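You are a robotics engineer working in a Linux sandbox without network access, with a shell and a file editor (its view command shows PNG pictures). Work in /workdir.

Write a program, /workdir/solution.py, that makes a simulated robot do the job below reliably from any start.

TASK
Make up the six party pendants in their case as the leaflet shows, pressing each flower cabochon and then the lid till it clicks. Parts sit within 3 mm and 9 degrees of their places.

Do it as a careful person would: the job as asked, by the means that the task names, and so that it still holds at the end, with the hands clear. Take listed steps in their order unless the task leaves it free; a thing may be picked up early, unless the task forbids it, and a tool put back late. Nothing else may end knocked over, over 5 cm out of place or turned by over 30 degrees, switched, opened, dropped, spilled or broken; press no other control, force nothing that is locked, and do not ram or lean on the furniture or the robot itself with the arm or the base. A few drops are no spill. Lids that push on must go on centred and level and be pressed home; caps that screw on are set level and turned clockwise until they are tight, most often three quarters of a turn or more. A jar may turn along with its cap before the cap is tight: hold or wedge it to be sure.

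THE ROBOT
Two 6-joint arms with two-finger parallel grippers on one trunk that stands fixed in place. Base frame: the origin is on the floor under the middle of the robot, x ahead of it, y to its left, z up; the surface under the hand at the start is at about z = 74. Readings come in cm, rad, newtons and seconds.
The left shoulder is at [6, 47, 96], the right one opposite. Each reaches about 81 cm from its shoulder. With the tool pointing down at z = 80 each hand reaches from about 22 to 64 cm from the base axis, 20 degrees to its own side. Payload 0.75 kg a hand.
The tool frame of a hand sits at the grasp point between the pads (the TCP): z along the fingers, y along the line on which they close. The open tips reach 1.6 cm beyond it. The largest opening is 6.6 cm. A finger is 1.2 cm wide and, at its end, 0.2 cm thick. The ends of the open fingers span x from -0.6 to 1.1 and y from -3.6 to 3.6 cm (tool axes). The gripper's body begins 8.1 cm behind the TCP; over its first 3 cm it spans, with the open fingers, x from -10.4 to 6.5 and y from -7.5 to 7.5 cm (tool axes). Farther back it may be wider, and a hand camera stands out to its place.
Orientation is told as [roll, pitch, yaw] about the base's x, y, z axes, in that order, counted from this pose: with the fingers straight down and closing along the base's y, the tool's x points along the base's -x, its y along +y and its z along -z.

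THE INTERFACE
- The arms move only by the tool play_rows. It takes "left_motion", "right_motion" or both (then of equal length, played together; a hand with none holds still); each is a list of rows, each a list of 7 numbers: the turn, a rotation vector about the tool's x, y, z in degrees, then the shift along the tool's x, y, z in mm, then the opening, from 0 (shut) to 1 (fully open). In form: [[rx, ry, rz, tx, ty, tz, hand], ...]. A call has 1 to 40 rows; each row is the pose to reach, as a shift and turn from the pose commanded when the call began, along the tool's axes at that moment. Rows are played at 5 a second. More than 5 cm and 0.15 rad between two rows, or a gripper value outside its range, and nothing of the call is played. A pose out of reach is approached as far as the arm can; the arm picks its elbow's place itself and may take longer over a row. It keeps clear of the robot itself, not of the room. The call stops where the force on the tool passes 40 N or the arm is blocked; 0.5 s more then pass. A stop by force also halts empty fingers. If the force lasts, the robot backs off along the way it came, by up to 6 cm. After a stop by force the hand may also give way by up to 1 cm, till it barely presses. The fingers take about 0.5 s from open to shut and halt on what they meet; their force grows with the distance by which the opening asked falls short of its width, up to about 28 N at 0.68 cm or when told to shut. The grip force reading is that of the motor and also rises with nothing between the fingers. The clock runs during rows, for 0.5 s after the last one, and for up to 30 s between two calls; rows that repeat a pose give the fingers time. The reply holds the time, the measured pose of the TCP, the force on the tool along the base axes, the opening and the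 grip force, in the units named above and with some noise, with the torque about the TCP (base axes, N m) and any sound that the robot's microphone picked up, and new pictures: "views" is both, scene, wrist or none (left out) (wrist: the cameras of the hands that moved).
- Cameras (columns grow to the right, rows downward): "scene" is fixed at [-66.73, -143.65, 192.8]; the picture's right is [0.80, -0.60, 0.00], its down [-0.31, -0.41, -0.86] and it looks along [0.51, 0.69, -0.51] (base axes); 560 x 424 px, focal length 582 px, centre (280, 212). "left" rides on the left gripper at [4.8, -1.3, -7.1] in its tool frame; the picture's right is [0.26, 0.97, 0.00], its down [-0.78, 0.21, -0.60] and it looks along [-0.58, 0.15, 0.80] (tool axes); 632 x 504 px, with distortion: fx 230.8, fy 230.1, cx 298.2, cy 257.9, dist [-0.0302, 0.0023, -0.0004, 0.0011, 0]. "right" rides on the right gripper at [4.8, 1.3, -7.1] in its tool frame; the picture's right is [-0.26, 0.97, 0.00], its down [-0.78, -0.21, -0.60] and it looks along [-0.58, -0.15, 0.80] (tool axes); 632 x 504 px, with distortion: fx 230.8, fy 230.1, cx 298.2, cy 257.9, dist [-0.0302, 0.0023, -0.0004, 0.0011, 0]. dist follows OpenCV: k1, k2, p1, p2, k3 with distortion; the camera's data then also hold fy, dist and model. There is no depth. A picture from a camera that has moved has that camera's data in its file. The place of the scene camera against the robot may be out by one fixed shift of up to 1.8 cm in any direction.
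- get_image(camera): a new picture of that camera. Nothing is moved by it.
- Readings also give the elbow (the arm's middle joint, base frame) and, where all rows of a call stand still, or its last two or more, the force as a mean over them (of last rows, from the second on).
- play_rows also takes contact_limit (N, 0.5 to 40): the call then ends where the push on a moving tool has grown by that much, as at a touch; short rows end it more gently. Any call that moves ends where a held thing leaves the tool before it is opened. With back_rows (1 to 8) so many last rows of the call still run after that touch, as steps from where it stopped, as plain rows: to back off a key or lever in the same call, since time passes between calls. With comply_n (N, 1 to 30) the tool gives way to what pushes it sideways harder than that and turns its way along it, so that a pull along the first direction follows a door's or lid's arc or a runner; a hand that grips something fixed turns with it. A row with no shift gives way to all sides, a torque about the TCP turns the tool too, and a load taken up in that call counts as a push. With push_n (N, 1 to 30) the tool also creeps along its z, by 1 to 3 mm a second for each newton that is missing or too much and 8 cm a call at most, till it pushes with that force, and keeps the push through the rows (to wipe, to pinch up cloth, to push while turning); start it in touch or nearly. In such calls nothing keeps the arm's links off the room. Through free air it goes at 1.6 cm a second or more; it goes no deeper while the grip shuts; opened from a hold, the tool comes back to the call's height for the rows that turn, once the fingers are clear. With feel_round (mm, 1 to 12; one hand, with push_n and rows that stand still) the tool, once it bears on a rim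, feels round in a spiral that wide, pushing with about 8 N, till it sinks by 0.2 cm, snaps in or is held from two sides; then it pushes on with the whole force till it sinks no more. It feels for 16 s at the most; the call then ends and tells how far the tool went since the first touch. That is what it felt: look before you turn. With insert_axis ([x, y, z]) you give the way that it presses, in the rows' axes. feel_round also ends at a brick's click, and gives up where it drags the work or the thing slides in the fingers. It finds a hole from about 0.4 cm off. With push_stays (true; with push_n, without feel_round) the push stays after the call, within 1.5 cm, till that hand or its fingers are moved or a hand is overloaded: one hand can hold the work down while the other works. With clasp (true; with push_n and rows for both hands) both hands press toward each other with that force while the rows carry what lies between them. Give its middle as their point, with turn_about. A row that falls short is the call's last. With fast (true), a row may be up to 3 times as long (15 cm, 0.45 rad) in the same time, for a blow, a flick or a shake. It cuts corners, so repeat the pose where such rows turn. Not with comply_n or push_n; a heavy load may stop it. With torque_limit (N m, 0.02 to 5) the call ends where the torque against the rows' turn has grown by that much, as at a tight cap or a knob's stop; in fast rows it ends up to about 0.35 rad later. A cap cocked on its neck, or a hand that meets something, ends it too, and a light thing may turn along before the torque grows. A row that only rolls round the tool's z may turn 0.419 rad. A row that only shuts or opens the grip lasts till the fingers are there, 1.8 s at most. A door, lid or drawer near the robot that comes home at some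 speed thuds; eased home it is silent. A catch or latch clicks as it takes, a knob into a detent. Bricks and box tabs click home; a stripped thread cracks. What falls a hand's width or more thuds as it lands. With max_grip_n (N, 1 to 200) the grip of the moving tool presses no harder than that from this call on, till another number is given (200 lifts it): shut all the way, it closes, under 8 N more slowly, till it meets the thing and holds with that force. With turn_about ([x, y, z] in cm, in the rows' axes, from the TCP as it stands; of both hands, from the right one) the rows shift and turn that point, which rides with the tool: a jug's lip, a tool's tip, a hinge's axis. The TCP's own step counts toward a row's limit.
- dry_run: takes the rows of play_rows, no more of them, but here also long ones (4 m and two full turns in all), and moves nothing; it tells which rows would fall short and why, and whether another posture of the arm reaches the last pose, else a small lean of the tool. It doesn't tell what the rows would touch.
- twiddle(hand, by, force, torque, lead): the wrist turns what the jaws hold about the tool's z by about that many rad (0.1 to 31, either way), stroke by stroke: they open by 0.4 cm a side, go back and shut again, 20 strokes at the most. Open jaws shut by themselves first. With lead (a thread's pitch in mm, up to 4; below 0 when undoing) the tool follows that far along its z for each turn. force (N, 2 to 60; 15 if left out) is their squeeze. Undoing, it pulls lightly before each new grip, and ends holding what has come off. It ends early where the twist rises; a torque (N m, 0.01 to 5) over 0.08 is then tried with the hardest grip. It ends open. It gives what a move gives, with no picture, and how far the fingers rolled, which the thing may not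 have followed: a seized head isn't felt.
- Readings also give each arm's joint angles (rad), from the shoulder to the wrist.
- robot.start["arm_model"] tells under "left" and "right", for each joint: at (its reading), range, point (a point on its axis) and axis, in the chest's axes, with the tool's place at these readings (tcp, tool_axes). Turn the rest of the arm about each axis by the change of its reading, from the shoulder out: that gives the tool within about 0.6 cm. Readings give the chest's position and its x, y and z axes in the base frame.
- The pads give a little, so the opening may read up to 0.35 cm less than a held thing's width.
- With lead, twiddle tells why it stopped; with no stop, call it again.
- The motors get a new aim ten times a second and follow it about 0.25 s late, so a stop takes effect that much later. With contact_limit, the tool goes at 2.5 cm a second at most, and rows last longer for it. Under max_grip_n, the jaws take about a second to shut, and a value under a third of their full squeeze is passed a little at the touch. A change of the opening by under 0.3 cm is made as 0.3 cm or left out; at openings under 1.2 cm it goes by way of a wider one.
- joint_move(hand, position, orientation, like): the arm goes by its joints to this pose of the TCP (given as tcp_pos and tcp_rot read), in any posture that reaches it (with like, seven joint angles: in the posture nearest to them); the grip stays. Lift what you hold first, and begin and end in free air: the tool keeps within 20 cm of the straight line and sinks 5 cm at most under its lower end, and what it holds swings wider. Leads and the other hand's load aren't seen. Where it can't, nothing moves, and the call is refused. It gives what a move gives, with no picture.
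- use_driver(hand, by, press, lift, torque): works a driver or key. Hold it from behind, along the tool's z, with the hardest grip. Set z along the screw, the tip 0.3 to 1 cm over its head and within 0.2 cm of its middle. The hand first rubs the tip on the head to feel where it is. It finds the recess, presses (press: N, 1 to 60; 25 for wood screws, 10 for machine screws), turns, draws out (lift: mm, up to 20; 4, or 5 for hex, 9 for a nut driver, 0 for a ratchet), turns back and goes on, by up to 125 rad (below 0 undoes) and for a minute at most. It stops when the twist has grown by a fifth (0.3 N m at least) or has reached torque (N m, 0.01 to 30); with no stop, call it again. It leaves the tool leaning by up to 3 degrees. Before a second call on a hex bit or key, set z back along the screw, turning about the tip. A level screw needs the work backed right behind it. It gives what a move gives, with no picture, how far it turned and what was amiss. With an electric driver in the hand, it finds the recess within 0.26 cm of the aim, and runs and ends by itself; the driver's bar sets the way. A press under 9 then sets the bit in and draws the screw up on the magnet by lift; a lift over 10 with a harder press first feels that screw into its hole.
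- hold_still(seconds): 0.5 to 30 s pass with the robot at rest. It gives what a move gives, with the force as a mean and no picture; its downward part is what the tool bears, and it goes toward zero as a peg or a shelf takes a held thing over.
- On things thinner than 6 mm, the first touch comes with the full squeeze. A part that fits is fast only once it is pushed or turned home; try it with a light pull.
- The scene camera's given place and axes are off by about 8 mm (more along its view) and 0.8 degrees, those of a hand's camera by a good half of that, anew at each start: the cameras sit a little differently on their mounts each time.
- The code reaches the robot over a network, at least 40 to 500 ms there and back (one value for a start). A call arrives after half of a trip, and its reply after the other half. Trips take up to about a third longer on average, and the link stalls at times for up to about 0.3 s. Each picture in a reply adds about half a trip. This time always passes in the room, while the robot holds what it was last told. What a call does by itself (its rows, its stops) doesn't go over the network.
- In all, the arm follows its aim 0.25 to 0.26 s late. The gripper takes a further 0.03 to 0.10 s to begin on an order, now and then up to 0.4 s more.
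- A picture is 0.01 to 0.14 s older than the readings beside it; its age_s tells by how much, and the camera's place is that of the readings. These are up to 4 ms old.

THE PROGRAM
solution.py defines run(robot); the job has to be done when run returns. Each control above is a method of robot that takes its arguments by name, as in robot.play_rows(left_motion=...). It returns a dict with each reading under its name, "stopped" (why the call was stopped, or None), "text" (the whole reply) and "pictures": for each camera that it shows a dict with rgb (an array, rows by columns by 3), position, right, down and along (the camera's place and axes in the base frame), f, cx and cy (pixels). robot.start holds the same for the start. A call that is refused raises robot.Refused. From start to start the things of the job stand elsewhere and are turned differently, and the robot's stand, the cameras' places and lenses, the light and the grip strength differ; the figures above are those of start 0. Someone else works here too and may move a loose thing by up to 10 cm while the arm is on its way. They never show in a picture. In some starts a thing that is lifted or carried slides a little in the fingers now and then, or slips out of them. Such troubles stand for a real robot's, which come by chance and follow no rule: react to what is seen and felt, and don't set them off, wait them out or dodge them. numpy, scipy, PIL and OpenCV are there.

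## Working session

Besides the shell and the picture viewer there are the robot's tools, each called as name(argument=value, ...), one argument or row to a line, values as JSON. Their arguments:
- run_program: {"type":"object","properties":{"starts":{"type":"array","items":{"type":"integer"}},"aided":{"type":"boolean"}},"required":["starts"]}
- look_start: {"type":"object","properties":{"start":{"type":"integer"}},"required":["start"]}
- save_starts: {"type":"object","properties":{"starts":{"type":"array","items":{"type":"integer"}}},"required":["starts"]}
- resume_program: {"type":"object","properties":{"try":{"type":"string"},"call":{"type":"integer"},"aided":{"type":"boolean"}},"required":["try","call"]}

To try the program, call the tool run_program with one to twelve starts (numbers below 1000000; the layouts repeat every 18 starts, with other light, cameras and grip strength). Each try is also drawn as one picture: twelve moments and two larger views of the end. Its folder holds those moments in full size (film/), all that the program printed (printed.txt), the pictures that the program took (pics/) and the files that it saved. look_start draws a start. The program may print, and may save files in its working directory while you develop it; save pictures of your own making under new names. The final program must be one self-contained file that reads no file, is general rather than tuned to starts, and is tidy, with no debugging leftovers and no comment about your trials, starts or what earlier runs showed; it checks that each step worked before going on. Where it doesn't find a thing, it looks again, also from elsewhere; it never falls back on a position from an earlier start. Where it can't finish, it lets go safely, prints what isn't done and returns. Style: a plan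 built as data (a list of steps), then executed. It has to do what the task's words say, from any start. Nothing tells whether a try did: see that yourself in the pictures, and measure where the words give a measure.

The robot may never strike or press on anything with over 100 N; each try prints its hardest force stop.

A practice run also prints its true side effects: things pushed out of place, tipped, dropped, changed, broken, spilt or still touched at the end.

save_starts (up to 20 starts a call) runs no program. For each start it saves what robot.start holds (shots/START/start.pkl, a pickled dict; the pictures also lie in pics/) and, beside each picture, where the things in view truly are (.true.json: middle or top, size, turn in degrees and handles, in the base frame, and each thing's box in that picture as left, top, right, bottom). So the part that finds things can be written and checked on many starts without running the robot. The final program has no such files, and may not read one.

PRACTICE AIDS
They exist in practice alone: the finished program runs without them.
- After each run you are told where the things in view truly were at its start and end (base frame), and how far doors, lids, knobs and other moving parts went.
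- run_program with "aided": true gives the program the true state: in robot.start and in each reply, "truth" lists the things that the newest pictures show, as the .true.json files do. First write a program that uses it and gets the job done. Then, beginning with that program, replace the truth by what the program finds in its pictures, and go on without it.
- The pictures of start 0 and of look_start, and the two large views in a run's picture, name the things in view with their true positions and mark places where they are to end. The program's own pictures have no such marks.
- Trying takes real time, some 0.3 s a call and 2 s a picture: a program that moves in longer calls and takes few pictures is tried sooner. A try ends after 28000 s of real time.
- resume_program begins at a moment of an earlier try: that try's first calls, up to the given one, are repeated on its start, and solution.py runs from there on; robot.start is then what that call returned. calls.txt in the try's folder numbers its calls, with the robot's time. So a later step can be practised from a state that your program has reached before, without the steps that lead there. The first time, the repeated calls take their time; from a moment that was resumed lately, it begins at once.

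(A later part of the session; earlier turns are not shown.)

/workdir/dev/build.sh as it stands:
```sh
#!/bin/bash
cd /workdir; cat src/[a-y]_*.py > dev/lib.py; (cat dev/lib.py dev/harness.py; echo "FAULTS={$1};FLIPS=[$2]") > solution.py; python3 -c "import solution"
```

```bash
cd /workdir; cat src/g_scene.py src/h_job.py
```

```text
# ---------------------------------------------------------------- looking about

# Hand poses and points of the board to look at, for the left arm; the right arm's are mirrored.
CALIBRATION = [(-4, 10, 7, 0, .3), (-2, 12, 9, -1.6, 0), (3, 16, 7, 1.2, 0), (0, 24, 9, -2.4, -.2)]
SURVEYS = [[(9, 8), (-9, 8), (-9, 29), (9, 29)],
           [(0, 2), (14, 17), (13, 37), (0, 38), (-13, 38), (-14, 17)]]
# Sideways offsets between the views of one point.
SLANTS = [(-5, 0), (2.5, 4.5), (2.5, -4.5)]
LID_SLANTS = [(-3.5, 3.5), (2.5, -3.5)]
# Heights and rolls at which the lid may lie.
LID_RESTS = [(0, 0), (1, 0), (2.2, 0), (-1, 0), (1.2, .25), (1.2, -.25), (1, .5), (1, -.5)]
LID_SEARCH = (.5, .6, .4, .025, .08, .02)
FAR, NEAR = 27., 14.5
POSSIBLE, LIKELY, CERTAIN = .7, .9, 1.3


def missing(parts):
    return [part for part in parts if part.pose is None]


def located(parts):
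    return [part for part in parts if part.pose is not None]


def seated(parts):
    return [part for part in parts if part.seat is not None]


class Scene:
    """The two arms, and what their cameras have shown of the work."""

    def __init__(self, robot):
        self.estimate = Estimate()
        self.arms = [Arm(robot, side, self.estimate) for side in SIDES]
        self.settings = {shape: Setting(shape) for shape in SHAPES}
        self.cabochons = {shape: Cabochon(shape) for shape in SHAPES}
        self.lid = Lid()
        self.pieces = [*self.settings.values(), *self.cabochons.values()]
        self.parts = [*self.pieces, self.lid]
        self.working = set()

    def ground(self, *without):
        return Ground(self.estimate.case, [part for part in located(self.parts) if part not in without])

    def empty_recesses(self):
        return [shape for shape, part in self.settings.items()
                if part.seat is None and not part.lies_at((self.estimate.case @ shape.recess)[:2, 3])]

    def contents(self):
        """The uppermost part in each filled recess."""
        stacks = [seated([self.settings[shape], self.cabochons[shape]]) for shape in SHAPES]
        return [stack[-1] for stack in stacks if stack]

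    def rest_pose(self, arm):
        return inv(self.estimate.board) @ downward(32, 42 * arm.sign, 22, -.2 * arm.sign)

    def use(self, *arms):
        """Clear the work area for some arms."""
        for arm in self.arms:
            if arm in self.working and arm not in arms:
                arm.travel(self.rest_pose(arm), grip=FULL_OPENING)
        self.working = set(arms)

    def look(self, arm):
        """Take a picture and bring the estimate up to date with it."""
        view = arm.view()
        clear = view.clear.copy()
        if arm.load is not None and arm.load.small:
            view.hide(apply(inv(arm.mount) @ arm.held, arm.load.body), 6)
        view.case_met = arm.register(view, case_edges(self.empty_recesses()), content_edges(self.contents()))
        view.clear = clear
        for part in self.parts:
            if part.seat is not None:
                part.pose = self.estimate.case @ part.seat
        return view

    def watch(self, point, away, offsets=((0, 0),)):
        """Views of a point, by the arm that suits best."""
        aims = {arm: arm.aim(point, away, offsets) for arm in self.arms}
        arm = min(aims, key=lambda arm: aims[arm][0] - .02 * point[1] * arm.sign - .2 * (arm in self.working))
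        self.use(arm)
        views = []
        for T in aims[arm][1]:
            arm.travel(T, grip=FULL_OPENING)
            views.append(self.look(arm))
        return views

    def watch_lid(self, place):
        ends = apply(place, np.array([(0, 13, 1), (0, -13, 1)]))
        return [view for end in ends for view in self.watch(end, NEAR + 4, LID_SLANTS)]

    def calibrate(self):
        """Learn each camera's place on its hand, where the board and the case are, and each arm's errors."""
        for arm in self.arms:
            arm.anchor(self.rest_pose(arm))
            arm.find_mount()
        for arm in self.arms:
            self.use(arm)
            arm.travel(inv(self.estimate.board) @ downward(42, 14 * arm.sign, 24, 0, .3))
            if arm is self.arms[0]:
                self.estimate.state[BOARD_STATE] += spot([arm.view()], board_edges, 0, 1., np.arange(-.6, .61, .05))
                self.spot_case(arm)
            views = [self.look(arm)]
            for x, y, z, yaw, pitch in CALIBRATION:
                T = downward(x, y * arm.sign, z, yaw * arm.sign, pitch)
                if arm.room(T) > 0:
                    arm.travel(T)
                    views.append(self.look(arm))
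            if sum(view.case_met is False for view in views) > 1:
                self.find_case(arm)

    def spot_case(self, arm):
        self.estimate.state[CASE_STATE] = spot([arm.view()], case_edges(self.empty_recesses()), 1.2, .4,
                                               np.arange(-1.5, 1.51, .05), BOARD_HALF)

    def find_case(self, arm):
        """Look for the case from high above, after it was not seen where expected."""
        for y in (0, 8, 16):
            arm.travel(arm.aim(np.array([0, y * arm.sign, 0]), FAR)[1][0])
            if self.look(arm).case_met:
                return
            self.spot_case(arm)
            self.estimate.loosen(CASE_STATE, (.5, .5, .03))
            if self.look(arm).case_met:
                return
        raise Trouble('the case is not to be seen')

    def find_lid(self, views):
        """Spot the lid by its gold line and measure it from both ends; it may also lie on the case, level or not."""
        lid = self.lid
        for top in (lid.wall, lid.wall + 1.5):
            place = planar(spot(views, lid.edges, top, .25, np.arange(-1.5, 1.51, .03)))
            close = self.watch_lid(place)
            guesses = [place @ pose(turn(1, roll), (0, 0, lid.wall + height)) @ flat(0, 0, z=-lid.wall)
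                       for height, roll in LID_RESTS]
            T, met = max((measure(lid, guess, close, LID_SEARCH, (8, 5, 3, 2)) for guess in guesses),
                         key=lambda found: found[1].mean())
            if met.mean() > .75:
                lid.pose = T
                return

    def identify(self, point, trusted):
        """Look closely at what lies at a point, and take it for the loose part that fits best."""
        loose = [part for part in self.pieces if part.seat is None]
        ground, ways = self.ground(*loose), []
        for breadth in (1, 1.7):
            views = self.watch(np.r_[point, ground(point)], NEAR, np.multiply(SLANTS, breadth))
            ways = sorted(ways + recognise(loose, point, ground, views, located(trusted)), key=lambda way: -way[0])
            if not ways or not POSSIBLE < ways[0][0] < CERTAIN - .1:
                break
        for rank, (score, part, T) in enumerate(ways):
            taken = any(type(other) is type(part) and other.lies_at(T[:2, 3]) for other in seated(self.pieces))
            if score > (CERTAIN if part.pose is not None else LIKELY + .1 * (rank > 0)) and not taken:
                for other in loose:
                    if other.lies_at(T[:2, 3]):
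                        other.lose()
                part.pose = T
                return

    def survey(self, tour, trusted):
        """Look down on some places; returns where small things lie that are no trusted parts."""
        views = [view for point in tour for view in self.watch(np.r_[point, 0], FAR)]
        if self.lid.pose is None:
            self.find_lid(views)
        return list(find_spots(views, self.ground(*self.pieces), located(trusted))[:20])

    def search(self, tour, wanted, trusted):
        """Look closely at one thing after another that a survey shows, until the wanted parts are found."""
        here, spots = tour[-1], self.survey(tour, trusted)
        while spots and any(part.small for part in missing(wanted)):
            spots.sort(key=lambda point: np.linalg.norm(point - here) + 9 * (point[1] * here[1] < 0))
            here = spots.pop(0)
            self.identify(here, trusted)

    def find(self, *wanted):
        """Look for the wanted parts that are missing: near where they last were, then all over, then once more."""
        for part in missing(wanted):
            if part.last_place is not None:
                trusted = [other for other in self.parts if not other.lies_at(part.last_place)]
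                if part.small:
                    self.identify(part.last_place, trusted)
                if part.pose is None:
                    self.search([part.last_place], [part], trusted)
        finished = [stack[shape] for shape in SHAPES for stack in (self.settings, self.cabochons)
                    if self.cabochons[shape].seat is not None]
        for trusted in (self.parts, finished + [self.lid], []):
            for survey in SURVEYS:
                if missing(wanted):
                    tour = [np.array([x, y * sign]) for sign in (1, -1) for x, y in survey[::-sign]]
                    self.search(tour, wanted, trusted)
        if missing(wanted):
            raise DeadEnd('not found: ' + ', '.join(part.name for part in missing(wanted)))


# ---------------------------------------------------------------- doing the job

HOVER, ATTEMPTS = 3.5, 14
SEEN, GLIMPSED = .45, .25
PICK_TOLERANCE = np.array([.2, .15, .12, .05, .05, .05])
LAY_TOLERANCE = np.array([.5, .5, .1, .08, .08, .1])
PRESS_TOLERANCE = np.array([.2, .2, .3, .1, .1, .1])
PRESS_FORCES = (3, 8, 12, 16, 20, 24, 28, 32)
# How far a part may be off, along and about x, y and z, when it is measured anew.
SAME_DEPTH, STILL = np.array([.15, .15, .02, .01, .01, .08]), np.array([.015, .015, .015, .005, .005, .005])
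SHIFT, SWIVEL = np.array([.15, .02, .15, .005, .01, .03]), np.array([.3, .05, .3, .03, .12, .1])
LID_PLAY, LENGTHWISE = np.array([.15, .45, .15, .03, .04, .03]), np.array([.03, .6, .05, .01, .01, .003])


class Job:
    """The hands' work: each action checks its own result and raises Trouble where it failed."""

    def __init__(self, robot):
        self.scene = Scene(robot)
        self.arms = self.scene.arms
        self.earlier_clicks = 0

    def clicks(self):
        return sum(arm.clicks for arm in self.arms)

    def home(self, part):
        """Where a part belongs, in the case's frame."""
        if isinstance(part, Cabochon):
            return raised(self.scene.settings[part.shape].seat, SETTING_FLOOR)
        return part.shape.recess if part.small else flat(0, 0, z=CASE_RIM)

    def track(self, part, arm):
        """Measure a part anew from the hand that comes for it, or has just gripped it."""
        view, gripped = self.scene.look(arm), arm.load is part
        if part.small and (gripped or tilt_of(part.pose) > .05):
            T, met = measure(part, part.pose, [view], SAME_DEPTH, (5, 3, 2), axes=sight_axes(part, view))
        else:
            T, met = measure(part, part.pose, [view], np.multiply(LEVEL, part.slack), (5, 3, 2))
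        confirmed = met[0] > GLIMPSED and part.last_place is not None and part.lies_at(part.last_place, .25)
        if met[0] > SEEN + np.clip(distance(part.pose, T) - .15, 0, .25):
            part.pose = T
        elif not gripped and not confirmed:
            raise Trouble(f'the {part.name} is not where it was')

    def check_hold(self, arm, *helpers, roughly=False):
        """See whether the load has slid in the fingers, and how far."""
        views = [self.scene.look(arm) for arm in (arm, *helpers)]
        part, hand = arm.load, arm.hand()
        part.pose = T = hand @ arm.held
        if part.small:
            met = measure(part, T, views, STILL, axes=hand)[1].mean() + .1
            searches, axes = [(.85, SHIFT), (.55, SWIVEL)], hand
        else:
            met, searches, axes = 0, [(1, LID_PLAY), (.93, LENGTHWISE), (.8, 2 * LID_PLAY), (.8, LENGTHWISE)], None
        for enough, spread in searches:
            if met < enough:
                slid, shares = measure(part, T, views, spread, (5, 3, 2), axes=axes)
                score = shares.mean() - .25 * part.small * max(distance(T, slid) - .1, 0)
                if score > met:
                    T, met = slid, score
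        if met > SEEN:
            # A part's size seems to change with its background, so little trust is put in how near it looks.
            axes = sight_axes(part, views[0])
            slide = difference(axes, T @ inv(part.pose) @ axes)
            if part.small:
                away = np.clip(slide[2], -.15, .5) * (np.hypot(*slide[:2]) > .08)
                T = pose(p=(away - slide[2]) * axes[:3, 2]) @ T
            arm.held = inv(hand) @ T
        elif not roughly:
            raise Trouble(f'the {part.name} is not seen in the hand')
        return views[0]

    def pick(self, part, move):
        """Home in on a part by sight, grip it, check the grip and lift it."""
        arm, grasp = move.arm, move.grasp

        def short_of(distance):
            return part.pose @ grasp @ pose(p=(0, 0, -distance))
        self.scene.use(arm)
        arm.travel(short_of(HOVER), grip=min(move.width + FINGER_GAP, FULL_OPENING))
        self.track(part, arm)
        above = part.wall - part.grip_height + .6
        arm.glide(short_of(above + .3))
        self.track(part, arm)
        arm.settle(short_of(above), PICK_TOLERANCE * (1.5, 1, 2.5, 1, 1, 1))
        arm.glide(short_of(.25))
        arm.settle(short_of(0), PICK_TOLERANCE)
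        arm.load, arm.held, arm.source = part, inv(arm.hand()) @ part.pose, arm.hand()
        arm.set_grip(0)
        on_edge = abs(part.pose[2, 2]) < .5  # Then a finger may have closed on the loop.
        if not -.6 < arm.opening - move.width < .4 + .4 * on_edge:
            raise Trouble(f'the fingers did not close on the {part.name} as they should')
        part.pose = pose(p=-arm.hand()[:3, 1] * difference(arm.hand(), short_of(0))[1]) @ part.pose
        self.track(part, arm)
        arm.held = inv(arm.hand()) @ part.pose
        lifted = raised(arm.hand(), 1.3 if part.small else 2.5)
        arm.follow(arm.line(arm.hand(), lifted) + arm.line(lifted, lifted @ pose(p=(0, 0, -2.5))))

    def release(self, arm):
        part = arm.load
        part.pose, arm.load = arm.hand() @ arm.held, None
        arm.set_grip(min(arm.opening + FINGER_GAP, FULL_OPENING))
        arm.glide(raised(arm.hand(), HOVER))

    def lay(self, arm, stop):
        """Put the load down on the board, for a new grasp."""
        part = arm.load
        arm.travel(raised(stop, 2.))
        self.check_hold(arm, roughly=True)
        lowest = min(apply(stop @ arm.held, part.body)[:, 2].min(), apply(stop, FINGER_POINTS)[:, 2].min() - .1)
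        stop = raised(stop, .12 - lowest)
        arm.glide(raised(stop, .4))
        with suppress(Trouble):
            arm.settle(stop, LAY_TOLERANCE, tries=8)
        self.release(arm)
        if tilt_of(part.pose) > .25:
            part.lose()
        else:
            part.pose = flat(*part.pose[:2, 3], yaw_of(part.pose))

    def insert(self, arm, home):
        """Bring the load over its place in the case and let it drop in."""
        part, scene = arm.load, self.scene
        self.earlier_clicks = self.clicks()

        def goal(above=0.):
            return raised(scene.estimate.case @ home, part.drop + above)
        helpers = [] if part.small else [other for other in self.arms if other is not arm]
        for helper in helpers:
            scene.use(arm, helper)
            end = scene.estimate.case @ flat(0, helper.sign * CASE_HALF[1], z=2.)
            helper.travel(helper.aim(end[:3, 3], NEAR + 2, other_hand=goal() @ inv(arm.held))[1][0])
            scene.look(helper)
        arm.travel(goal(1.5) @ inv(arm.held))
        if not self.check_hold(arm, *helpers).case_met:
            scene.use(arm)
            scene.find_case(arm)
            arm.travel(goal(1.5) @ inv(arm.held))
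            self.check_hold(arm)
        arm.glide(goal(.4) @ inv(arm.held))
        self.check_hold(arm, *helpers)
        for attempt in range(4):
            arm.settle(goal(), part.tolerance, arm.held)
            self.check_hold(arm, *helpers)
            miss = difference(goal(), arm.hand() @ arm.held) / part.tolerance
            if np.linalg.norm(miss) < 1.4 + .15 * attempt ** 2:
                self.release(arm)
                return self.check_seat(part, home, arm, *helpers)
            if np.linalg.norm(miss[3:]) > 1.4:
                arm.glide(goal(.4) @ inv(arm.held))
        raise Trouble(f'the {part.name} does not come to rest over its place')

    def check_seat(self, part, home, *arms):
        """See whether a part lies in its place."""
        scene = self.scene
        views = [scene.look(arm) for arm in arms]
        if part.small:
            views += scene.watch((scene.estimate.case @ home)[:3, 3], NEAR - 2, SLANTS[1:])
        elif not views:
            views = scene.watch_lid(scene.estimate.case @ home)
        T, met = measure(part, raised(scene.estimate.case @ home, part.rest), views,
                         np.multiply(TILTED, part.slack), (4, 3, 2), slack=.002)
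        miss = difference(scene.estimate.case @ home, T)
        if met.mean() < .5 or (abs(miss) > part.play).any():
            part.pose, part.seat = T, None
            if met.mean() < .7:
                part.lose()
            raise Trouble(f'the {part.name} did not drop into its place')
        part.pose, part.seat = T, home @ flat(*miss[[0, 1, 5]], part.rest)

    def put(self, part):
        """Bring a part to its place, by way of the board if one grasp won't do."""
        scene = self.scene
        if part.seat is not None:
            return
        if part.pose is not None and tilt_of(part.pose) > LEANING:
            part.lose()  # A leaning part may have slid since it was seen.
        for _ in range(6):
            scene.find(part)
            goal = raised(scene.estimate.case @ self.home(part), part.drop)
            move = plan_move(part, goal, self.arms, scene.ground(part))
            try:
                self.pick(part, move)
            except Trouble:
                part.lose()
                raise
            if move.stop is None:
                return self.insert(move.arm, self.home(part) @ move.turn)
            self.lay(move.arm, move.stop)
            part.dislike[:] = 0
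        raise Trouble(f'no grasp leads the {part.name} to its place')

    def press_once(self, part, arm, tips):
        """Bear on a part with the shut fingers, harder and harder until it clicks."""
        self.scene.use(arm)
        arm.travel(raised(part.pose @ tips, 2.), grip=4.)
        self.scene.look(arm)
        touch = part.pose @ tips
        arm.glide(raised(touch, .8), grip=0)
        arm.settle(raised(touch, .45), PRESS_TOLERANCE)
        with suppress(Trouble):
            arm.glide(touch)
            for force in PRESS_FORCES:
                if self.clicks() == self.earlier_clicks:
                    arm.push(touch, force)
            arm.push(touch, 0)
            arm.glide(raised(arm.hand(), .6))
        arm.back_off()
        return self.clicks() > self.earlier_clicks

    def press(self, part):
        """Press a part home in its middle; if it does not click, look at it and try in another posture."""
        self.put(part)
        scene = self.scene
        lowest = np.clip(-8 * ATTITUDES[:, 2, 0], -1, 1)[:, None] * .417 * ATTITUDES[:, :, 0]
        tips = pose(ATTITUDES, (0, 0, part.wall + part.dome) - lowest)
        costs = np.array([effort(arm, raised(part.pose @ tips, .5), 0, scene.ground()) + .2 * (arm not in scene.working)
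                          for arm in self.arms])
        for _ in range(3):
            a, k = np.unravel_index(costs.argmin(), costs.shape)
            if self.press_once(part, self.arms[a], tips[k]):
                part.seat = raised(part.seat, -part.rest)
                return
            costs[a] += .3 + (ATTITUDES[:, :, 2] @ ATTITUDES[k, :, 2] > .985)
            self.check_seat(part, raised(part.seat, -part.rest))
        part.lose()
        raise Trouble(f'the {part.name} did not click')

    def recover(self):
        """Get the hands empty and clear of the work: what is still held goes back to where it came from."""
        for arm in self.scene.working:
            if arm.load is not None:
                with suppress(Trouble):
                    arm.set_grip(0)
                    if arm.opening > 1 and np.linalg.norm(difference(arm.source, arm.hand())[:3]) > .8:
                        arm.back_off()
                        arm.travel(raised(arm.source, .6))
                        arm.settle(raised(arm.source, .2), LAY_TOLERANCE, tries=5)
                part = arm.load
                part.pose, arm.load = arm.hand() @ arm.held, None
                part.lose()
                arm.set_grip(min(arm.opening + FINGER_GAP, FULL_OPENING))
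            arm.back_off()

    def carry_out(self, step):
        for attempt in range(ATTEMPTS):
            try:
                if attempt:
                    self.recover()
                return step.action(*step.things)
            except (Trouble, ValueError) as trouble:
                print(f'{step.words}: {trouble}')
        raise DeadEnd('it failed too often')


Step = namedtuple('Step', 'words action things')


def make_plan(job):
    scene = job.scene
    plan = [Step('find the board and the case', scene.calibrate, ()), Step('find the parts', scene.find, scene.parts)]
    plan += [Step(f'lay the {part.name} in its recess', job.put, [part]) for part in scene.settings.values()]
    for part in [*scene.cabochons.values(), scene.lid]:
        plan += [Step(f'put the {part.name} on', job.put, [part]),
                 Step(f'press the {part.name} home', job.press, [part])]
    return plan + [Step('take the hands away', scene.use, ())]


def run(robot):
    job = Job(robot)
    plan = make_plan(job)
    for done, step in enumerate(plan):
        try:
            job.carry_out(step)
        except DeadEnd as reason:
            with suppress(Trouble):
                job.recover()
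                job.scene.use()
            print(f'Not done ({reason}): ' + '; '.join(step.words for step in plan[done:]))
            return
    print('All six pendants are made up and the case is shut.')
```

```bash
cd /workdir/dev; cat r11.py; cat harness.py; grep -n -E "PRINT|plan |recog|SLID|!!" ../runs/028_start158/out.txt | tail -30
```

```text
from ld import *
ims=[];lab=[];raw=[]
for a in sys.argv[1:]:
    run,*ns=a.split(':');R=Run(run)
    for n in map(int,ns):
        es=[e for e in R.E if e[0]=='measure' and n in e[3]]
        e=es[0];ims.append(overlay(R.view(n),PARTS[e[1]],e[4],70,2));raw.append(overlay(R.view(n),PARTS[e[1]],e[4],70,2,False));lab.append(f'{run[9:]}:{n}')
mont(raw+ims,'/tmp/o.png',len(ims),1,lab+lab)


# ======== dev logging
import pickle as _pk, builtins as _b, time as _time
np.set_printoptions(precision=2,suppress=True,linewidth=200)
_run=run
def run(robot):
    out=open('out.txt','w');D=dict(views=[],events=[]);n=[0];pics=[0];truth={t['name']:t for t in robot.start.get('truth',[])};last=[robot.start]
    def log(*a): _b.print(f'[{n[0]}]',*a,file=out,flush=True)
    g=globals()
    def pr(*a):
        log('PRINT',*a)
        if a[0].startswith(('All','Not')): _b.print(a[0][:60])
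    g['print']=pr;g['log']=log
    def wrap(obj,name,after=None,before=None):
        f=obj[name] if isinstance(obj,dict) else getattr(obj,name)
        def w(*a,**k):
            if before: before(*a,**k)
            r=f(*a,**k)
            if after: after(r,*a,**k)
            return r
        obj.__setitem__(name,w) if isinstance(obj,dict) else setattr(obj,name,w)
    def called(r,arm,control,**k):
        n[0]+=1;pics[0]+=len(arm.reply.get('pictures') or ());truth.update({t['name']:t for t in arm.reply.get('truth',[])});last[0]=arm.reply
        if arm.reply.get('heard') or arm.reply['stopped']: log('   !!',arm.side,arm.reply.get('heard'),arm.reply['stopped'],arm.reply[arm.side+'_force'],arm.hand()[:3,3],arm.opening)
        if 'out of reach' in arm.reply['text']: log('   !!reach',arm.hand()[:3].round(2).tolist(),arm.q,[l for l in arm.reply['text'].split('\n') if 'out of reach' in l])
    wrap(Arm,'call',called)
    def tr(part):
        k=[t for m,t in truth.items() if m.startswith(part.name.split()[0].replace('lid','clear'))]
        return (k[0]['centre'],k[0]['yaw'],k[0]['tilt']) if k else ''
    def ps(T): return '(%.2f %.2f %.2f y%.0f t%.0f)'%(*T[:3,3],np.degrees(yaw_of(T)),np.degrees(tilt_of(T)))
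    def looked(v,s,arm):
        v.n=n[0];D['views'].append(dict(n=n[0],k=pics[0]-1,side=arm.side,pose=v.pose,hand=arm.hand(),clear=np.packbits(v.clear),case=s.estimate.case,board=s.estimate.board,truth=dict(truth)))
        if v.case_met is False or len(D['views'])>1 and distance(s.estimate.case,D['views'][-2]['case'])>.3: log('   reg',arm.side,v.case_met,ps(s.estimate.case))
    wrap(Scene,'look',looked)
    quiet=[0]
    def measured(r,part,guess,views,spread,widths=(),**k):
        if not quiet[0]: log('   m' if spread is not STILL else '   still',part.name[:8],difference(guess,r[0]) if spread is not STILL else '',r[1]);D['events'].append(('measure',part.name,guess,[v.n for v in views],r[0]))
    wrap(g,'measure',measured)
    def recog(r,parts,point,ground,views,known):
        quiet[0]=0;log('  recog',point,[(p.name[:8],round(float(s),2),ps(T) if i==0 else int(np.degrees(tilt_of(T)))) for i,(s,p,T) in enumerate(r[:3])],tr(r[0][1]) if r else '');D['events'].append(('recog',point,[v.n for v in views]))
    wrap(g,'recognise',recog,lambda *a:quiet.__setitem__(0,1))
    wrap(g,'find_spots',lambda r,*a:log('  spots',r.round(0).astype(int).tolist()))
    wrap(g,'plan_move',lambda r,part,*a:log('  plan',part.name,ps(part.pose),r.arm.side,'%.0f %.1f h%.2f'%(np.degrees(np.arctan2(r.grasp[1,1],r.grasp[0,1])),np.arctan2(r.grasp[2,0],-r.grasp[2,2]),r.grasp[2,3]),'stop '+ps(r.stop) if r.stop is not None else 'direct',tr(part)),
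        lambda part,goal,arms,*a:D['events'].append(('plan',part.name,{p.name:(p.pose,p.seat) for p in J[0].scene.parts},arms[0].estimate.state.copy(),[a.mount for a in arms])))
    m=[0]
    _settle=Arm.settle
    def settle(arm,goal,tol,held=np.eye(4),**k):
        m=n[0];ok=False
        try: _settle(arm,goal,tol,held,**k);ok=True
        finally: log('   settle',ok,n[0]-m,difference(goal,arm.hand()@held),*([arm.q,arm.command-arm.q,arm.reply[arm.side+'_force']] if n[0]-m>7 or not ok else []))
    Arm.settle=settle
    wrap(Arm,'push',lambda r,arm,T,f:log('   push',f,arm.hand()[:3,3]-T[:3,3],arm.reply[arm.side+'_force']))
    J=[]
    wrap(Job,'__init__',lambda r,j,*a:J.append(j))
    wrap(Job,'carry_out',lambda r,j,step:log('DONE',step.words,'t=%.0f'%last[0]['t'],*[tr(p) for p in step.things[:1]],'case',truth.get('long pendant case',{}).get('centre'),ps(j.scene.estimate.case)))
    wrap(Job,'pick',lambda r,j,part,move:log('  picked','%.2f %.2f'%(move.arm.opening,move.width),difference(inv(move.grasp),move.arm.held)))
    wrap(Job,'release',None,lambda j,arm:log('  release',tr(arm.load)))
    wrap(Job,'check_seat',lambda r,j,part,*a:log('  seated',tr(part)))
    h=[0]
    wrap(Job,'check_hold',lambda r,j,arm,*a,**k:abs(h[0]-arm.held).max()>1e-6 and arm.load.small and log('   SLID',difference(np.eye(4),arm.held@inv(h[0]))),lambda j,arm,*a,**k:h.__setitem__(0,arm.held))
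    wrap(Arm,'find_mount',lambda r,a,*k:log('mount'))
    faults=dict(FAULTS)
    def fault(j,arm):
        if arm.load.name in faults and arm.hand()[2,3]>1.6:
            d=faults.pop(arm.load.name);log('  FAULT',d);arm.glide(pose(p=d)@arm.hand())
    wrap(Job,'release',None,fault)
    names=[s.name+' setting' for s in SHAPES]+[s.colour+' cabochon' for s in SHAPES];start=int(__import__('os').getcwd().split('start')[-1]) if FLIPS else 0
    flips={names[(start+k)%12] for k in FLIPS}-{'round setting'};log('flips',flips);_fs=Part.face_score;fsl=[]
    def fs(part,T,views):
        s=_fs(part,T,views);fsl.append((part,T,s))
        if part.name in flips and tr(part)[2]>150: flips.discard(part.name);log('  FLIPPED',part.name)
        return -s if part.name in flips else s
    Part.face_score=fs
    def faces(r,parts,point,ground,views,known):
        if r: log('   face %.2f'%_fs(r[0][1],r[0][2],views))
    wrap(g,'recognise',faces)
    try: _run(robot)
    finally: log('END',last[0]['t'],'cpu %.0f'%_time.process_time(),'MB',__import__('resource').getrusage(0).ru_maxrss//1024);_pk.dump(D,open('data.pkl','wb'))
198:[440]   plan red cabochon (-13.33 -3.05 0.00 y76 t0) left 180 0.0 h0.38 direct 
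207:[457]    SLID [-0.01  0.01 -0.   -0.   -0.02  0.  ]
219:[477]    !! left snap None [4.8, -4.6, 19.9] [ 3.14 14.05  2.27] 0.0
223:[481]   plan yellow cabochon (8.60 -23.43 0.01 y121 t0) right -90 -0.0 h0.38 stop (-13.28 -3.00 0.38 y0 t180) 
233:[507]   plan yellow cabochon (-13.36 -3.12 0.00 y-0 t0) left -90 0.0 h0.38 direct 
253:[548]    !! left snap None [10.6, -9.8, 22.3] [3.17 8.43 2.3 ] 0.0
257:[552]   plan blue cabochon (9.12 8.57 0.03 y85 t0) left 120 0.1 h0.42 direct 
266:[564]    SLID [-0.01  0.01 -0.01  0.    0.   -0.  ]
269:[566]    SLID [ 0.   -0.01  0.    0.    0.   -0.  ]
273:[568]    SLID [ 0.02  0.01  0.01  0.   -0.   -0.01]
284:[588]    !! left snap None [8.7, -2.1, 24.6] [3.38 2.76 2.34] 0.0
288:[592]   plan pink cabochon (14.40 -22.34 0.02 y175 t0) right 90 0.4 h0.54 direct 
307:[638]    !! right snap None [3.4, 2.1, 13.0] [ 3.24 -2.87  2.39] 0.0
311:[642]   plan purple cabochon (-4.21 -30.87 -0.02 y110 t0) right -90 0.2 h0.46 direct 
320:[661]    SLID [ 0.03 -0.    0.23  0.    0.    0.01]
332:[692]    !! right snap None [13.3, 12.9, 11.1] [ 3.27 -8.13  2.27] 0.0
336:[702]   recog [-15.84 -33.01] [('green ca', 1.09, '(-15.81 -33.02 -0.19 y-8 t89)')] 
338:[708]   recog [-15.84 -33.01] [('green ca', 1.23, '(-15.83 -33.00 -0.10 y-9 t88)'), ('green ca', 1.21, 87)] 
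340:[708]   plan green cabochon (-15.83 -33.00 -0.10 y-9 t88) right 90 1.5 h1.02 stop (-9.87 -27.00 0.62 y0 t146) 
349:[720]    SLID [-0.08 -0.   -0.03 -0.   -0.02 -0.04]
352:[731]   recog [ -8.4  -26.85] [('green ca', 1.52, '(-7.97 -26.88 0.00 y121 t0)'), ('green ca', 0.37, 72)] 
354:[731]   plan green cabochon (-7.97 -26.88 0.00 y121 t0) right 60 0.0 h0.38 direct 
364:[744]    SLID [-0.05 -0.06 -0.02  0.02 -0.06 -0.01]
367:[746]    SLID [ 0.14 -0.06 -0.1   0.   -0.    0.  ]
374:[762] PRINT put the green cabochon on: the green cabochon did not drop into its place
375:[764]   plan green cabochon (3.21 -14.20 1.59 y1 t1) right -120 0.0 h0.38 direct 
394:[798]    !! right snap None [10.1, 10.3, 20.6] [  2.68 -14.19   2.19] 0.0
398:[802]   plan lid (-7.48 -0.01 -0.02 y0 t0) left 180 0.2 h0.98 direct 
420:[871]    !! left snap None [8.6, -9.4, 16.1] [ 3.37 -0.34  3.05] 0.0
425:[877] PRINT All six pendants are made up and the case is shut.
```

```bash
cd /workdir/dev; python3 r11.py 028_start158:744:746:755; ls -la /tmp/o.png
```

```text
-rw-r--r-- 1 agent agent 527217 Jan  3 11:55 /tmp/o.png
```

View /tmp/o.png

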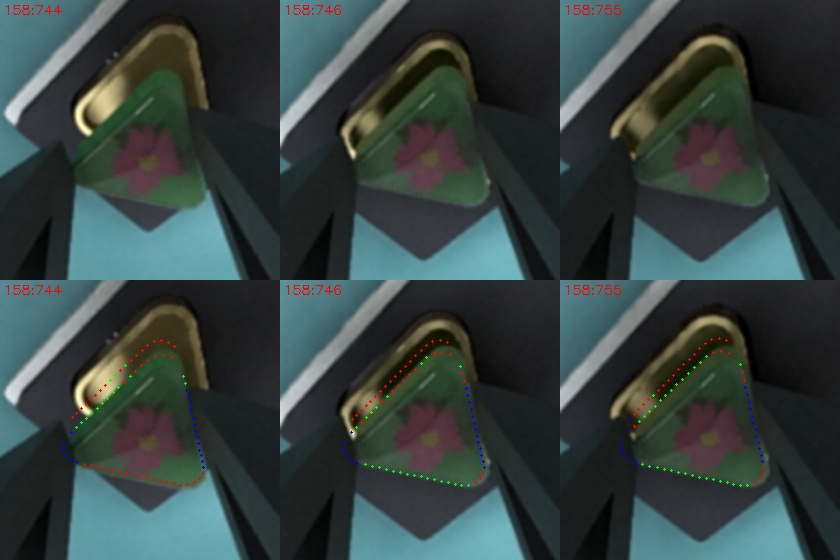

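```bash
cd /workdir; sed -n 352,396p runs/028_start158/out.txt
```

```text
[731]   recog [ -8.4  -26.85] [('green ca', 1.52, '(-7.97 -26.88 0.00 y121 t0)'), ('green ca', 0.37, 72)] 
[731]    face 1.16
[731]   plan green cabochon (-7.97 -26.88 0.00 y121 t0) right 60 0.0 h0.38 direct 
[733]    m green ca [-0.01  0.02 -0.01  0.   -0.   -0.  ] [1.]
[735]    m green ca [-0.01  0.   -0.   -0.    0.    0.  ] [1.]
[736]    settle True 1 [-0.04  0.05 -0.08 -0.   -0.   -0.01]
[738]    settle True 1 [-0.05 -0.01 -0.03  0.01 -0.01  0.  ]
[740]    m green ca [-0.04  0.02 -0.02 -0.   -0.01 -0.01] [0.98]
[741]   picked 2.74 2.80 [ 0.    0.   -0.03  0.01 -0.   -0.  ]
[744]    still green ca  [0.28]
[744]    m green ca [-0.15  0.07  0.36 -0.   -0.01  0.02] [0.54]
[744]    m green ca [ 0.04 -0.04 -0.05 -0.05 -0.03 -0.01] [0.61]
[744]    SLID [-0.05 -0.06 -0.02  0.02 -0.06 -0.01]
[746]    still green ca  [0.4]
[746]    m green ca [-0.31  0.17  0.55 -0.   -0.   -0.  ] [0.7]
[746]    SLID [ 0.14 -0.06 -0.1   0.   -0.    0.  ]
[754]    settle True 8 [ 0.05 -0.06  0.15 -0.   -0.    0.  ] [0.68 0.88 1.08 0.13 1.19 1.18] [ 0.   -0.   -0.01  0.01  0.01  0.  ] [-0.2, -1.3, 4.5]
[755]    still green ca  [0.53]
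[755]    m green ca [ 0.05 -0.    0.05  0.    0.   -0.  ] [0.54]
[755]   release 
[762]    reg right False (3.40 -0.07 0.00 y-0 t0)
[762]    m green ca [ 0.37 -0.13  0.33 -0.01  0.    0.02] [0.74 0.97 0.91]
[762] PRINT put the green cabochon on: the green cabochon did not drop into its place
[764]   plan green cabochon (3.21 -14.20 1.59 y1 t1) right -120 0.0 h0.38 direct 
[767]    m green ca [-0.01 -0.03  0.01  0.    0.    0.  ] [0.97]
[769]    m green ca [ 0.02 -0.01  0.01  0.    0.   -0.  ] [0.91]
[769]    settle True 0 [-0.06  0.02 -0.12 -0.01  0.   -0.01]
[770]    settle True 0 [ 0.01  0.01 -0.06 -0.    0.    0.  ]
[772]    m green ca [-0.01  0.01 -0.01  0.02  0.01 -0.  ] [0.9]
[773]   picked 2.74 2.80 [ 0.01  0.01 -0.09  0.02  0.01  0.  ]
[775]    still green ca  [0.85]
[777]    still green ca  [0.85]
[780]    settle True 3 [-0.02 -0.04  0.1  -0.01  0.    0.01]
[781]    still green ca  [0.83]
[781]   release 
[788]    m green ca [-0.13 -0.04  0.05  0.02  0.02 -0.  ] [0.96 0.85 0.84]
[788]   seated 
[788] DONE put the green cabochon on t=1408  case None (3.38 -0.04 0.00 y-0 t0)
[793]    settle True 1 [-0.02  0.02 -0.06 -0.   -0.    0.  ]
[795]    push 3 [-0.03 -0.07 -0.03] [0.1, -0.6, 7.8]
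[796]    push 8 [-0.04 -0.09 -0.12] [13.1, 11.0, 15.4]
[797]    push 12 [-0.05 -0.11 -0.13] [2.4, 1.6, 16.9]
[798]    !! right snap None [10.1, 10.3, 20.6] [  2.68 -14.19   2.19] 0.0
[798]    push 16 [-0.04 -0.08 -0.17] [10.1, 10.3, 20.6]
[799]    push 0 [-0.08 -0.1  -0.13] [-14.9, -12.0, 2.4]
```

```bash
cd /workdir; dev/build.sh; cp dev/lib.py solution.py; python3 -c "import solution"; grep -n -E "open\(|pickle|import os|truth" solution.py; wc solution.py; python3 -c "
print([(s,s%18) for s in range(1800,2130,19)])"; df -h /workdir | tail -1
```

```text
 1781 10451 85501 solution.py
[(1800, 0), (1819, 1), (1838, 2), (1857, 3), (1876, 4), (1895, 5), (1914, 6), (1933, 7), (1952, 8), (1971, 9), (1990, 10), (2009, 11), (2028, 12), (2047, 13), (2066, 14), (2085, 15), (2104, 16), (2123, 17)]
/dev/vda        252G  3.2G   78G   4% /
```

run_program(
  starts=[2047,2123,2066,2104,1800,1876],
)

```text
start 2047: the program ran to its end; ended at 1423 s after 785 calls; force stops 0; side effects: none; picture: runs/029_start2047/film.png
truly, at the start (base frame, cm): round pendant setting middle [57.8, 29.3, 75.5], turned 142.0 degrees; square pendant setting middle [43.6, 39.0, 75.0], turned -28.0 degrees; teardrop pendant setting middle [59.5, 21.2, 75.0], turned 153.0 degrees; hexagon pendant setting middle [46.8, 27.0, 75.5], turned 139.0 degrees; oval pendant setting middle [38.7, 32.3, 75.5], turned 152.0 degrees; triangle pendant setting middle [29.4, 36.0, 75.5], turned 158.0 degrees; red flower cabochon middle [36.4, -29.9, 75.7], turned 156.0 degrees; yellow flower cabochon middle [43.6, -29.1, 75.7], turned 56.0 degrees; blue flower cabochon middle [46.9, -18.8, 75.7], turned 112.0 degrees; pink flower cabochon middle [53.5, 5.7, 75.7], turned 84.0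 degrees; purple flower cabochon middle [31.7, -23.6, 75.7], turned 46.0 degrees; green flower cabochon middle [58.7, -19.5, 75.7], turned -129.0 degrees; clear pendant case lid middle [36.0, 4.0, 76.2], turned -90.0 degrees; teal project board middle [43.5, 4.0, 74.5], turned -90.0 degrees; long pendant case middle [47.0, 4.0, 75.8], turned -90.0 degrees
truly, at the end (base frame, cm): square pendant setting middle [46.8, 12.5, 76.3], turned -91.0 degrees; teardrop pendant setting middle [46.8, 6.9, 76.3], turned -90.0 degrees; hexagon pendant setting middle [46.8, 1.3, 76.3], turned -90.0 degrees; oval pendant setting middle [46.9, -4.4, 76.3], turned -91.0 degrees; red flower cabochon middle [46.5, 18.1, 76.8], turned 45.0 degrees; yellow flower cabochon middle [46.5, 12.5, 76.8], turned 180.0 degrees; blue flower cabochon middle [46.5, 6.9, 76.8], turned -89.0 degrees; pink flower cabochon middle [46.5, 1.3, 76.8], turned 150.0 degrees; purple flower cabochon middle [46.6, -4.4, 76.8], turned -89.0 degrees; green flower cabochon middle [46.5, -10.0, 76.8], turned -90.0 degrees; clear pendant case lid middle [46.9, 4.0, 76.8], turned -90.0 degrees
All six pendants are made up and the case is shut.

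start 2123: the program ran to its end; ended at 1349 s after 837 calls; force stops 0; side effects: none; picture: runs/029_start2123/film.png
truly, at the start (base frame, cm): round pendant setting middle [53.9, 33.6, 75.5], turned -164.0 degrees; square pendant setting middle [55.1, 14.4, 75.5], turned 160.0 degrees; teardrop pendant setting middle [37.8, 34.0, 75.5], turned 179.0 degrees; hexagon pendant setting middle [28.8, 5.8, 75.5], turned -71.0 degrees; oval pendant setting middle [27.4, 32.2, 75.1], turned -124.0 degrees; triangle pendant setting middle [57.9, 23.9, 75.5], turned -114.0 degrees; red flower cabochon middle [38.2, -25.5, 75.7], turned -94.0 degrees; yellow flower cabochon middle [43.1, -22.1, 75.7], turned -4.0 degrees; blue flower cabochon middle [56.7, 8.8, 75.7], turned 44.0 degrees; pink flower cabochon middle [56.5, -10.1, 75.7], turned -56.0 degrees; purple flower cabochon middle [31.5, -32.1, 74.6], turned -46.0 degrees; green flower cabochon middle [58.8, -23.1, 75.6], turned 73.0 degrees; clear pendant case lid middle [36.0, 4.0, 76.2], turned -90.0 degrees; teal project board middle [43.5, 4.0, 74.5], turned -90.0 degrees; long pendant case middle [47.0, 4.0, 75.8], turned -90.0 degrees
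truly, at the end (base frame, cm): round pendant setting middle [46.8, 18.0, 76.3], turned -90.0 degrees; square pendant setting middle [46.9, 12.5, 76.3], turned -91.0 degrees; teardrop pendant setting middle [46.8, 6.8, 76.3], turned -90.0 degrees; hexagon pendant setting middle [46.9, 1.1, 76.3], turned -88.0 degrees; oval pendant setting middle [46.8, -4.4, 76.3], turned -91.0 degrees; triangle pendant setting middle [46.8, -10.1, 76.3], turned -89.0 degrees; red flower cabochon middle [46.5, 18.0, 76.8], turned -43.0 degrees; yellow flower cabochon middle [46.6, 12.5, 76.8], turned -89.0 degrees; blue flower cabochon middle [46.5, 6.8, 76.8], turned -90.0 degrees; pink flower cabochon middle [46.6, 1.1, 76.8], turned -30.0 degrees; purple flower cabochon middle [46.5, -4.4, 76.8], turned 90.0 degrees; clear pendant case lid middle [46.9, 4.0, 76.8], turned -90.0 degrees
All six pendants are made up and the case is shut.

start 2066: the program ran to its end; ended at 1562 s after 862 calls; force stops 0; side effects: none; picture: runs/029_start2066/film.png
truly, at the start (base frame, cm): round pendant setting middle [51.9, 33.4, 75.5], turned -78.0 degrees; square pendant setting middle [27.0, 11.8, 74.9], turned -95.0 degrees; teardrop pendant setting middle [54.0, 7.2, 75.5], turned -101.0 degrees; hexagon pendant setting middle [42.5, 38.9, 75.1], turned -3.0 degrees; oval pendant setting middle [32.0, 30.2, 75.5], turned -65.0 degrees; triangle pendant setting middle [29.7, 39.2, 74.8], turned -65.0 degrees; red flower cabochon middle [52.5, -34.3, 74.6], turned 149.0 degrees; yellow flower cabochon middle [52.1, -19.4, 75.7], turned -149.0 degrees; blue flower cabochon middle [52.6, 12.6, 75.7], turned -5.0 degrees; pink flower cabochon middle [57.9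, -18.3, 75.7], turned 85.0 degrees; purple flower cabochon middle [39.3, -26.8, 75.7], turned -160.0 degrees; green flower cabochon middle [27.2, -28.5, 74.9], turned 81.0 degrees; clear pendant case lid middle [36.0, 4.0, 76.2], turned -90.0 degrees; teal project board middle [43.5, 4.0, 74.5], turned -90.0 degrees; long pendant case middle [47.0, 4.0, 75.8], turned -90.0 degrees
truly, at the end (base frame, cm): round pendant setting middle [46.9, 18.0, 76.3], turned -89.0 degrees; square pendant setting middle [46.9, 12.4, 76.3], turned -89.0 degrees; teardrop pendant setting middle [46.8, 6.8, 76.3], turned -90.0 degrees; hexagon pendant setting middle [46.8, 1.1, 76.3], turned -90.0 degrees; oval pendant setting middle [46.9, -4.5, 76.3], turned -91.0 degrees; triangle pendant setting middle [46.8, -10.1, 76.3], turned -90.0 degrees; red flower cabochon middle [46.6, 18.0, 76.8], turned -99.0 degrees; yellow flower cabochon middle [46.6, 12.4, 76.8], turned -179.0 degrees; blue flower cabochon middle [46.5, 6.8, 76.8], turned -90.0 degrees; pink flower cabochon middle [46.5, 1.1, 76.8], turned 148.0 degrees; purple flower cabochon middle [46.6, -4.5, 76.8], turned -91.0 degrees; green flower cabochon middle [46.0, -10.4, 76.8], turned 151.0 degrees; clear pendant case lid middle [46.9, 4.0, 76.8], turned -90.0 degrees
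put the red cabochon on: the red cabochon is not where it was
All six pendants are made up and the case is shut.

start 2104: the program ran to its end; ended at 1532 s after 914 calls; force stops 0; side effects: none; picture: runs/029_start2104/film.png
truly, at the start (base frame, cm): round pendant setting middle [37.5, 17.7, 75.0], turned 179.0 degrees; square pendant setting middle [64.9, 20.2, 75.5], turned 61.0 degrees; teardrop pendant setting middle [39.4, 24.0, 75.5], turned -91.0 degrees; hexagon pendant setting middle [52.6, 35.6, 75.5], turned 20.0 degrees; oval pendant setting middle [46.4, 32.8, 75.5], turned 76.0 degrees; triangle pendant setting middle [69.2, 30.8, 75.0], turned -40.0 degrees; red flower cabochon middle [58.9, -28.5, 75.7], turned -57.0 degrees; yellow flower cabochon middle [39.7, -31.8, 74.6], turned -73.0 degrees; blue flower cabochon middle [59.5, -17.8, 75.7], turned -48.0 degrees; pink flower cabochon middle [38.7, -12.5, 75.7], turned -16.0 degrees; purple flower cabochon middle [50.4, -35.0, 74.6], turned 58.0 degrees; green flower cabochon middle [70.2, -21.3, 74.9], turned -47.0 degrees; clear pendant case lid middle [46.0, 4.0, 76.2], turned -90.0 degrees; teal project board middle [53.5, 4.0, 74.5], turned -90.0 degrees; long pendant case middle [57.0, 4.0, 75.8], turned -90.0 degrees
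truly, at the end (base frame, cm): round pendant setting middle [56.7, 18.1, 76.3], turned -91.0 degrees; square pendant setting middle [56.8, 12.5, 76.3], turned -91.0 degrees; teardrop pendant setting middle [56.8, 6.9, 76.3], turned -92.0 degrees; hexagon pendant setting middle [56.7, 1.3, 76.3], turned -90.0 degrees; oval pendant setting middle [56.7, -4.3, 76.3], turned -91.0 degrees; triangle pendant setting middle [56.9, -9.9, 76.3], turned -89.0 degrees; red flower cabochon middle [56.5, 18.1, 76.8], turned -23.0 degrees; yellow flower cabochon middle [56.5, 12.5, 76.8], turned -2.0 degrees; blue flower cabochon middle [56.5, 6.9, 76.8], turned -92.0 degrees; pink flower cabochon middle [56.4, 1.3, 76.8], turned -31.0 degrees; purple flower cabochon middle [56.4, -4.3, 76.8], turned -92.0 degrees; green flower cabochon middle [56.1, -10.2, 76.8], turned 151.0 degrees; clear pendant case lid middle [56.8, 4.1, 76.8], turned -90.0 degrees
All six pendants are made up and the case is shut.

start 1800: the program ran to its end; ended at 1353 s after 864 calls; force stops 0; side effects: none; picture: runs/029_start1800/film.png
truly, at the start (base frame, cm): round pendant setting middle [54.1, 37.0, 75.5], turned 122.0 degrees; square pendant setting middle [56.2, 11.7, 75.5], turned 45.0 degrees; teardrop pendant setting middle [26.8, 31.7, 74.4], turned -157.0 degrees; hexagon pendant setting middle [54.3, 25.7, 75.5], turned 94.0 degrees; oval pendant setting middle [27.5, 18.5, 75.1], turned 72.0 degrees; triangle pendant setting middle [46.7, 29.8, 75.5], turned -78.0 degrees; red flower cabochon middle [37.2, -28.0, 75.7], turned 127.0 degrees; yellow flower cabochon middle [43.5, -25.7, 75.7], turned 31.0 degrees; blue flower cabochon middle [59.1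, -12.0, 75.3], turned 71.0 degrees; pink flower cabochon middle [56.7, -23.1, 75.7], turned 108.0 degrees; purple flower cabochon middle [32.4, -29.8, 75.7], turned 88.0 degrees; green flower cabochon middle [30.3, 4.3, 75.7], turned 89.0 degrees; clear pendant case lid middle [36.0, 4.0, 76.2], turned -90.0 degrees; teal project board middle [43.5, 4.0, 74.5], turned -90.0 degrees; long pendant case middle [47.0, 4.0, 75.8], turned -90.0 degrees
truly, at the end (base frame, cm): round pendant setting middle [46.9, 18.1, 76.3], turned -90.0 degrees; square pendant setting middle [46.9, 12.6, 76.3], turned -91.0 degrees; teardrop pendant setting middle [46.8, 7.0, 76.3], turned -90.0 degrees; hexagon pendant setting middle [46.8, 1.4, 76.3], turned -89.0 degrees; oval pendant setting middle [46.8, -4.3, 76.3], turned -90.0 degrees; triangle pendant setting middle [46.9, -9.8, 76.3], turned -91.0 degrees; red flower cabochon middle [46.6, 18.1, 76.8], turned 140.0 degrees; yellow flower cabochon middle [46.6, 12.6, 76.8], turned 179.0 degrees; blue flower cabochon middle [46.5, 7.0, 76.8], turned -93.0 degrees; pink flower cabochon middle [46.5, 1.4, 76.8], turned 150.0 degrees; purple flower cabochon middle [46.5, -4.3, 76.8], turned -88.0 degrees; green flower cabochon middle [46.2, -9.5, 76.8], turned 29.0 degrees; clear pendant case lid middle [46.9, 4.1, 76.8], turned -90.0 degrees
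All six pendants are made up and the case is shut.

start 1876: the program ran to its end; ended at 1457 s after 791 calls; force stops 0; side effects: none; picture: runs/029_start1876/film.png
truly, at the start (base frame, cm): round pendant setting middle [56.5, 14.5, 75.5], turned 5.0 degrees; square pendant setting middle [33.2, 25.2, 75.5], turned 107.0 degrees; teardrop pendant setting middle [28.7, 16.8, 75.5], turned 166.0 degrees; hexagon pendant setting middle [44.8, 36.5, 75.5], turned 164.0 degrees; oval pendant setting middle [26.1, 5.8, 74.4], turned 176.0 degrees; triangle pendant setting middle [51.5, 34.2, 75.5], turned 19.0 degrees; red flower cabochon middle [32.3, -29.7, 75.7], turned -167.0 degrees; yellow flower cabochon middle [31.2, -34.5, 74.6], turned 179.0 degrees; blue flower cabochon middle [28.7, -19.1, 75.7], turned -6.0 degrees; pink flower cabochon middle [55.2, -14.6, 75.7], turned -62.0 degrees; purple flower cabochon middle [45.3, -30.7, 75.3], turned -165.0 degrees; green flower cabochon middle [58.8, -24.8, 75.6], turned 116.0 degrees; clear pendant case lid middle [36.0, 4.0, 76.2], turned -90.0 degrees; teal project board middle [43.5, 4.0, 74.5], turned -90.0 degrees; long pendant case middle [47.0, 4.0, 75.8], turned -90.0 degrees
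truly, at the end (base frame, cm): round pendant setting middle [46.7, 18.1, 76.3], turned -89.0 degrees; square pendant setting middle [46.8, 12.5, 76.3], turned -94.0 degrees; teardrop pendant setting middle [46.7, 6.9, 76.3], turned -90.0 degrees; hexagon pendant setting middle [46.7, 1.2, 76.3], turned -90.0 degrees; oval pendant setting middle [46.7, -4.4, 76.3], turned -90.0 degrees; triangle pendant setting middle [46.7, -10.0, 76.3], turned -90.0 degrees; red flower cabochon middle [46.4, 18.1, 76.8], turned -9.0 degrees; yellow flower cabochon middle [46.5, 12.5, 76.8], turned 178.0 degrees; blue flower cabochon middle [46.4, 6.9, 76.8], turned -90.0 degrees; pink flower cabochon middle [46.4, 1.2, 76.8], turned -30.0 degrees; purple flower cabochon middle [46.5, -4.4, 76.8], turned -89.0 degrees; green flower cabochon middle [46.5, -10.0, 76.8], turned -91.0 degrees; clear pendant case lid middle [46.8, 4.0, 76.8], turned -90.0 degrees
All six pendants are made up and the case is shut.
```

```bash
cd /workdir/runs; ls 029_start2047 029_start2047/film; head -c 600 029_start2047/calls.txt; for d in 029_*; do echo $d $(grep -c -i -E "snap|click" $d/calls.txt) $(grep -c -i thud $d/calls.txt); done
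```

```text
029_start2047:
calls.txt
film
film.png
pics
printed.txt
solution.py

029_start2047/film:
00_0s.png
01_37s.png
02_92s.png
03_139s.png
04_227s.png
05_333s.png
06_514s.png
07_704s.png
08_867s.png
09_1012s.png
10_1250s.png
11_1423s.png
1 1.6 s joint_move
2 3.0 s play_rows
3 4.0 s play_rows
4 5.4 s play_rows
5 6.4 s play_rows
6 8.7 s joint_move
7 10.1 s play_rows
8 11.0 s play_rows
9 13.4 s play_rows
10 14.3 s play_rows
11 18.5 s play_rows
12 19.5 s play_rows
13 20.8 s play_rows
14 22.8 s play_rows
15 25.5 s play_rows
16 26.4 s play_rows
17 30.9 s play_rows
18 31.9 s play_rows
19 37.0 s play_rows
20 39.5 s play_rows
21 40.5 s play_rows
22 45.7 s play_rows
23 50.5 s play_rows
24 51.4 s play_rows
25 52.4 s play_rows
26 57.3 s play_rows
27 58.5 s play_rows
28 62.4 s play_rows
29 63.4 s play_rows
30 66.0 s play_rows
31 66.9 s pla029_start1800 0 0
029_start1876 0 0
029_start2047 0 0
029_start2066 0 0
029_start2104 0 0
029_start2123 0 0
```

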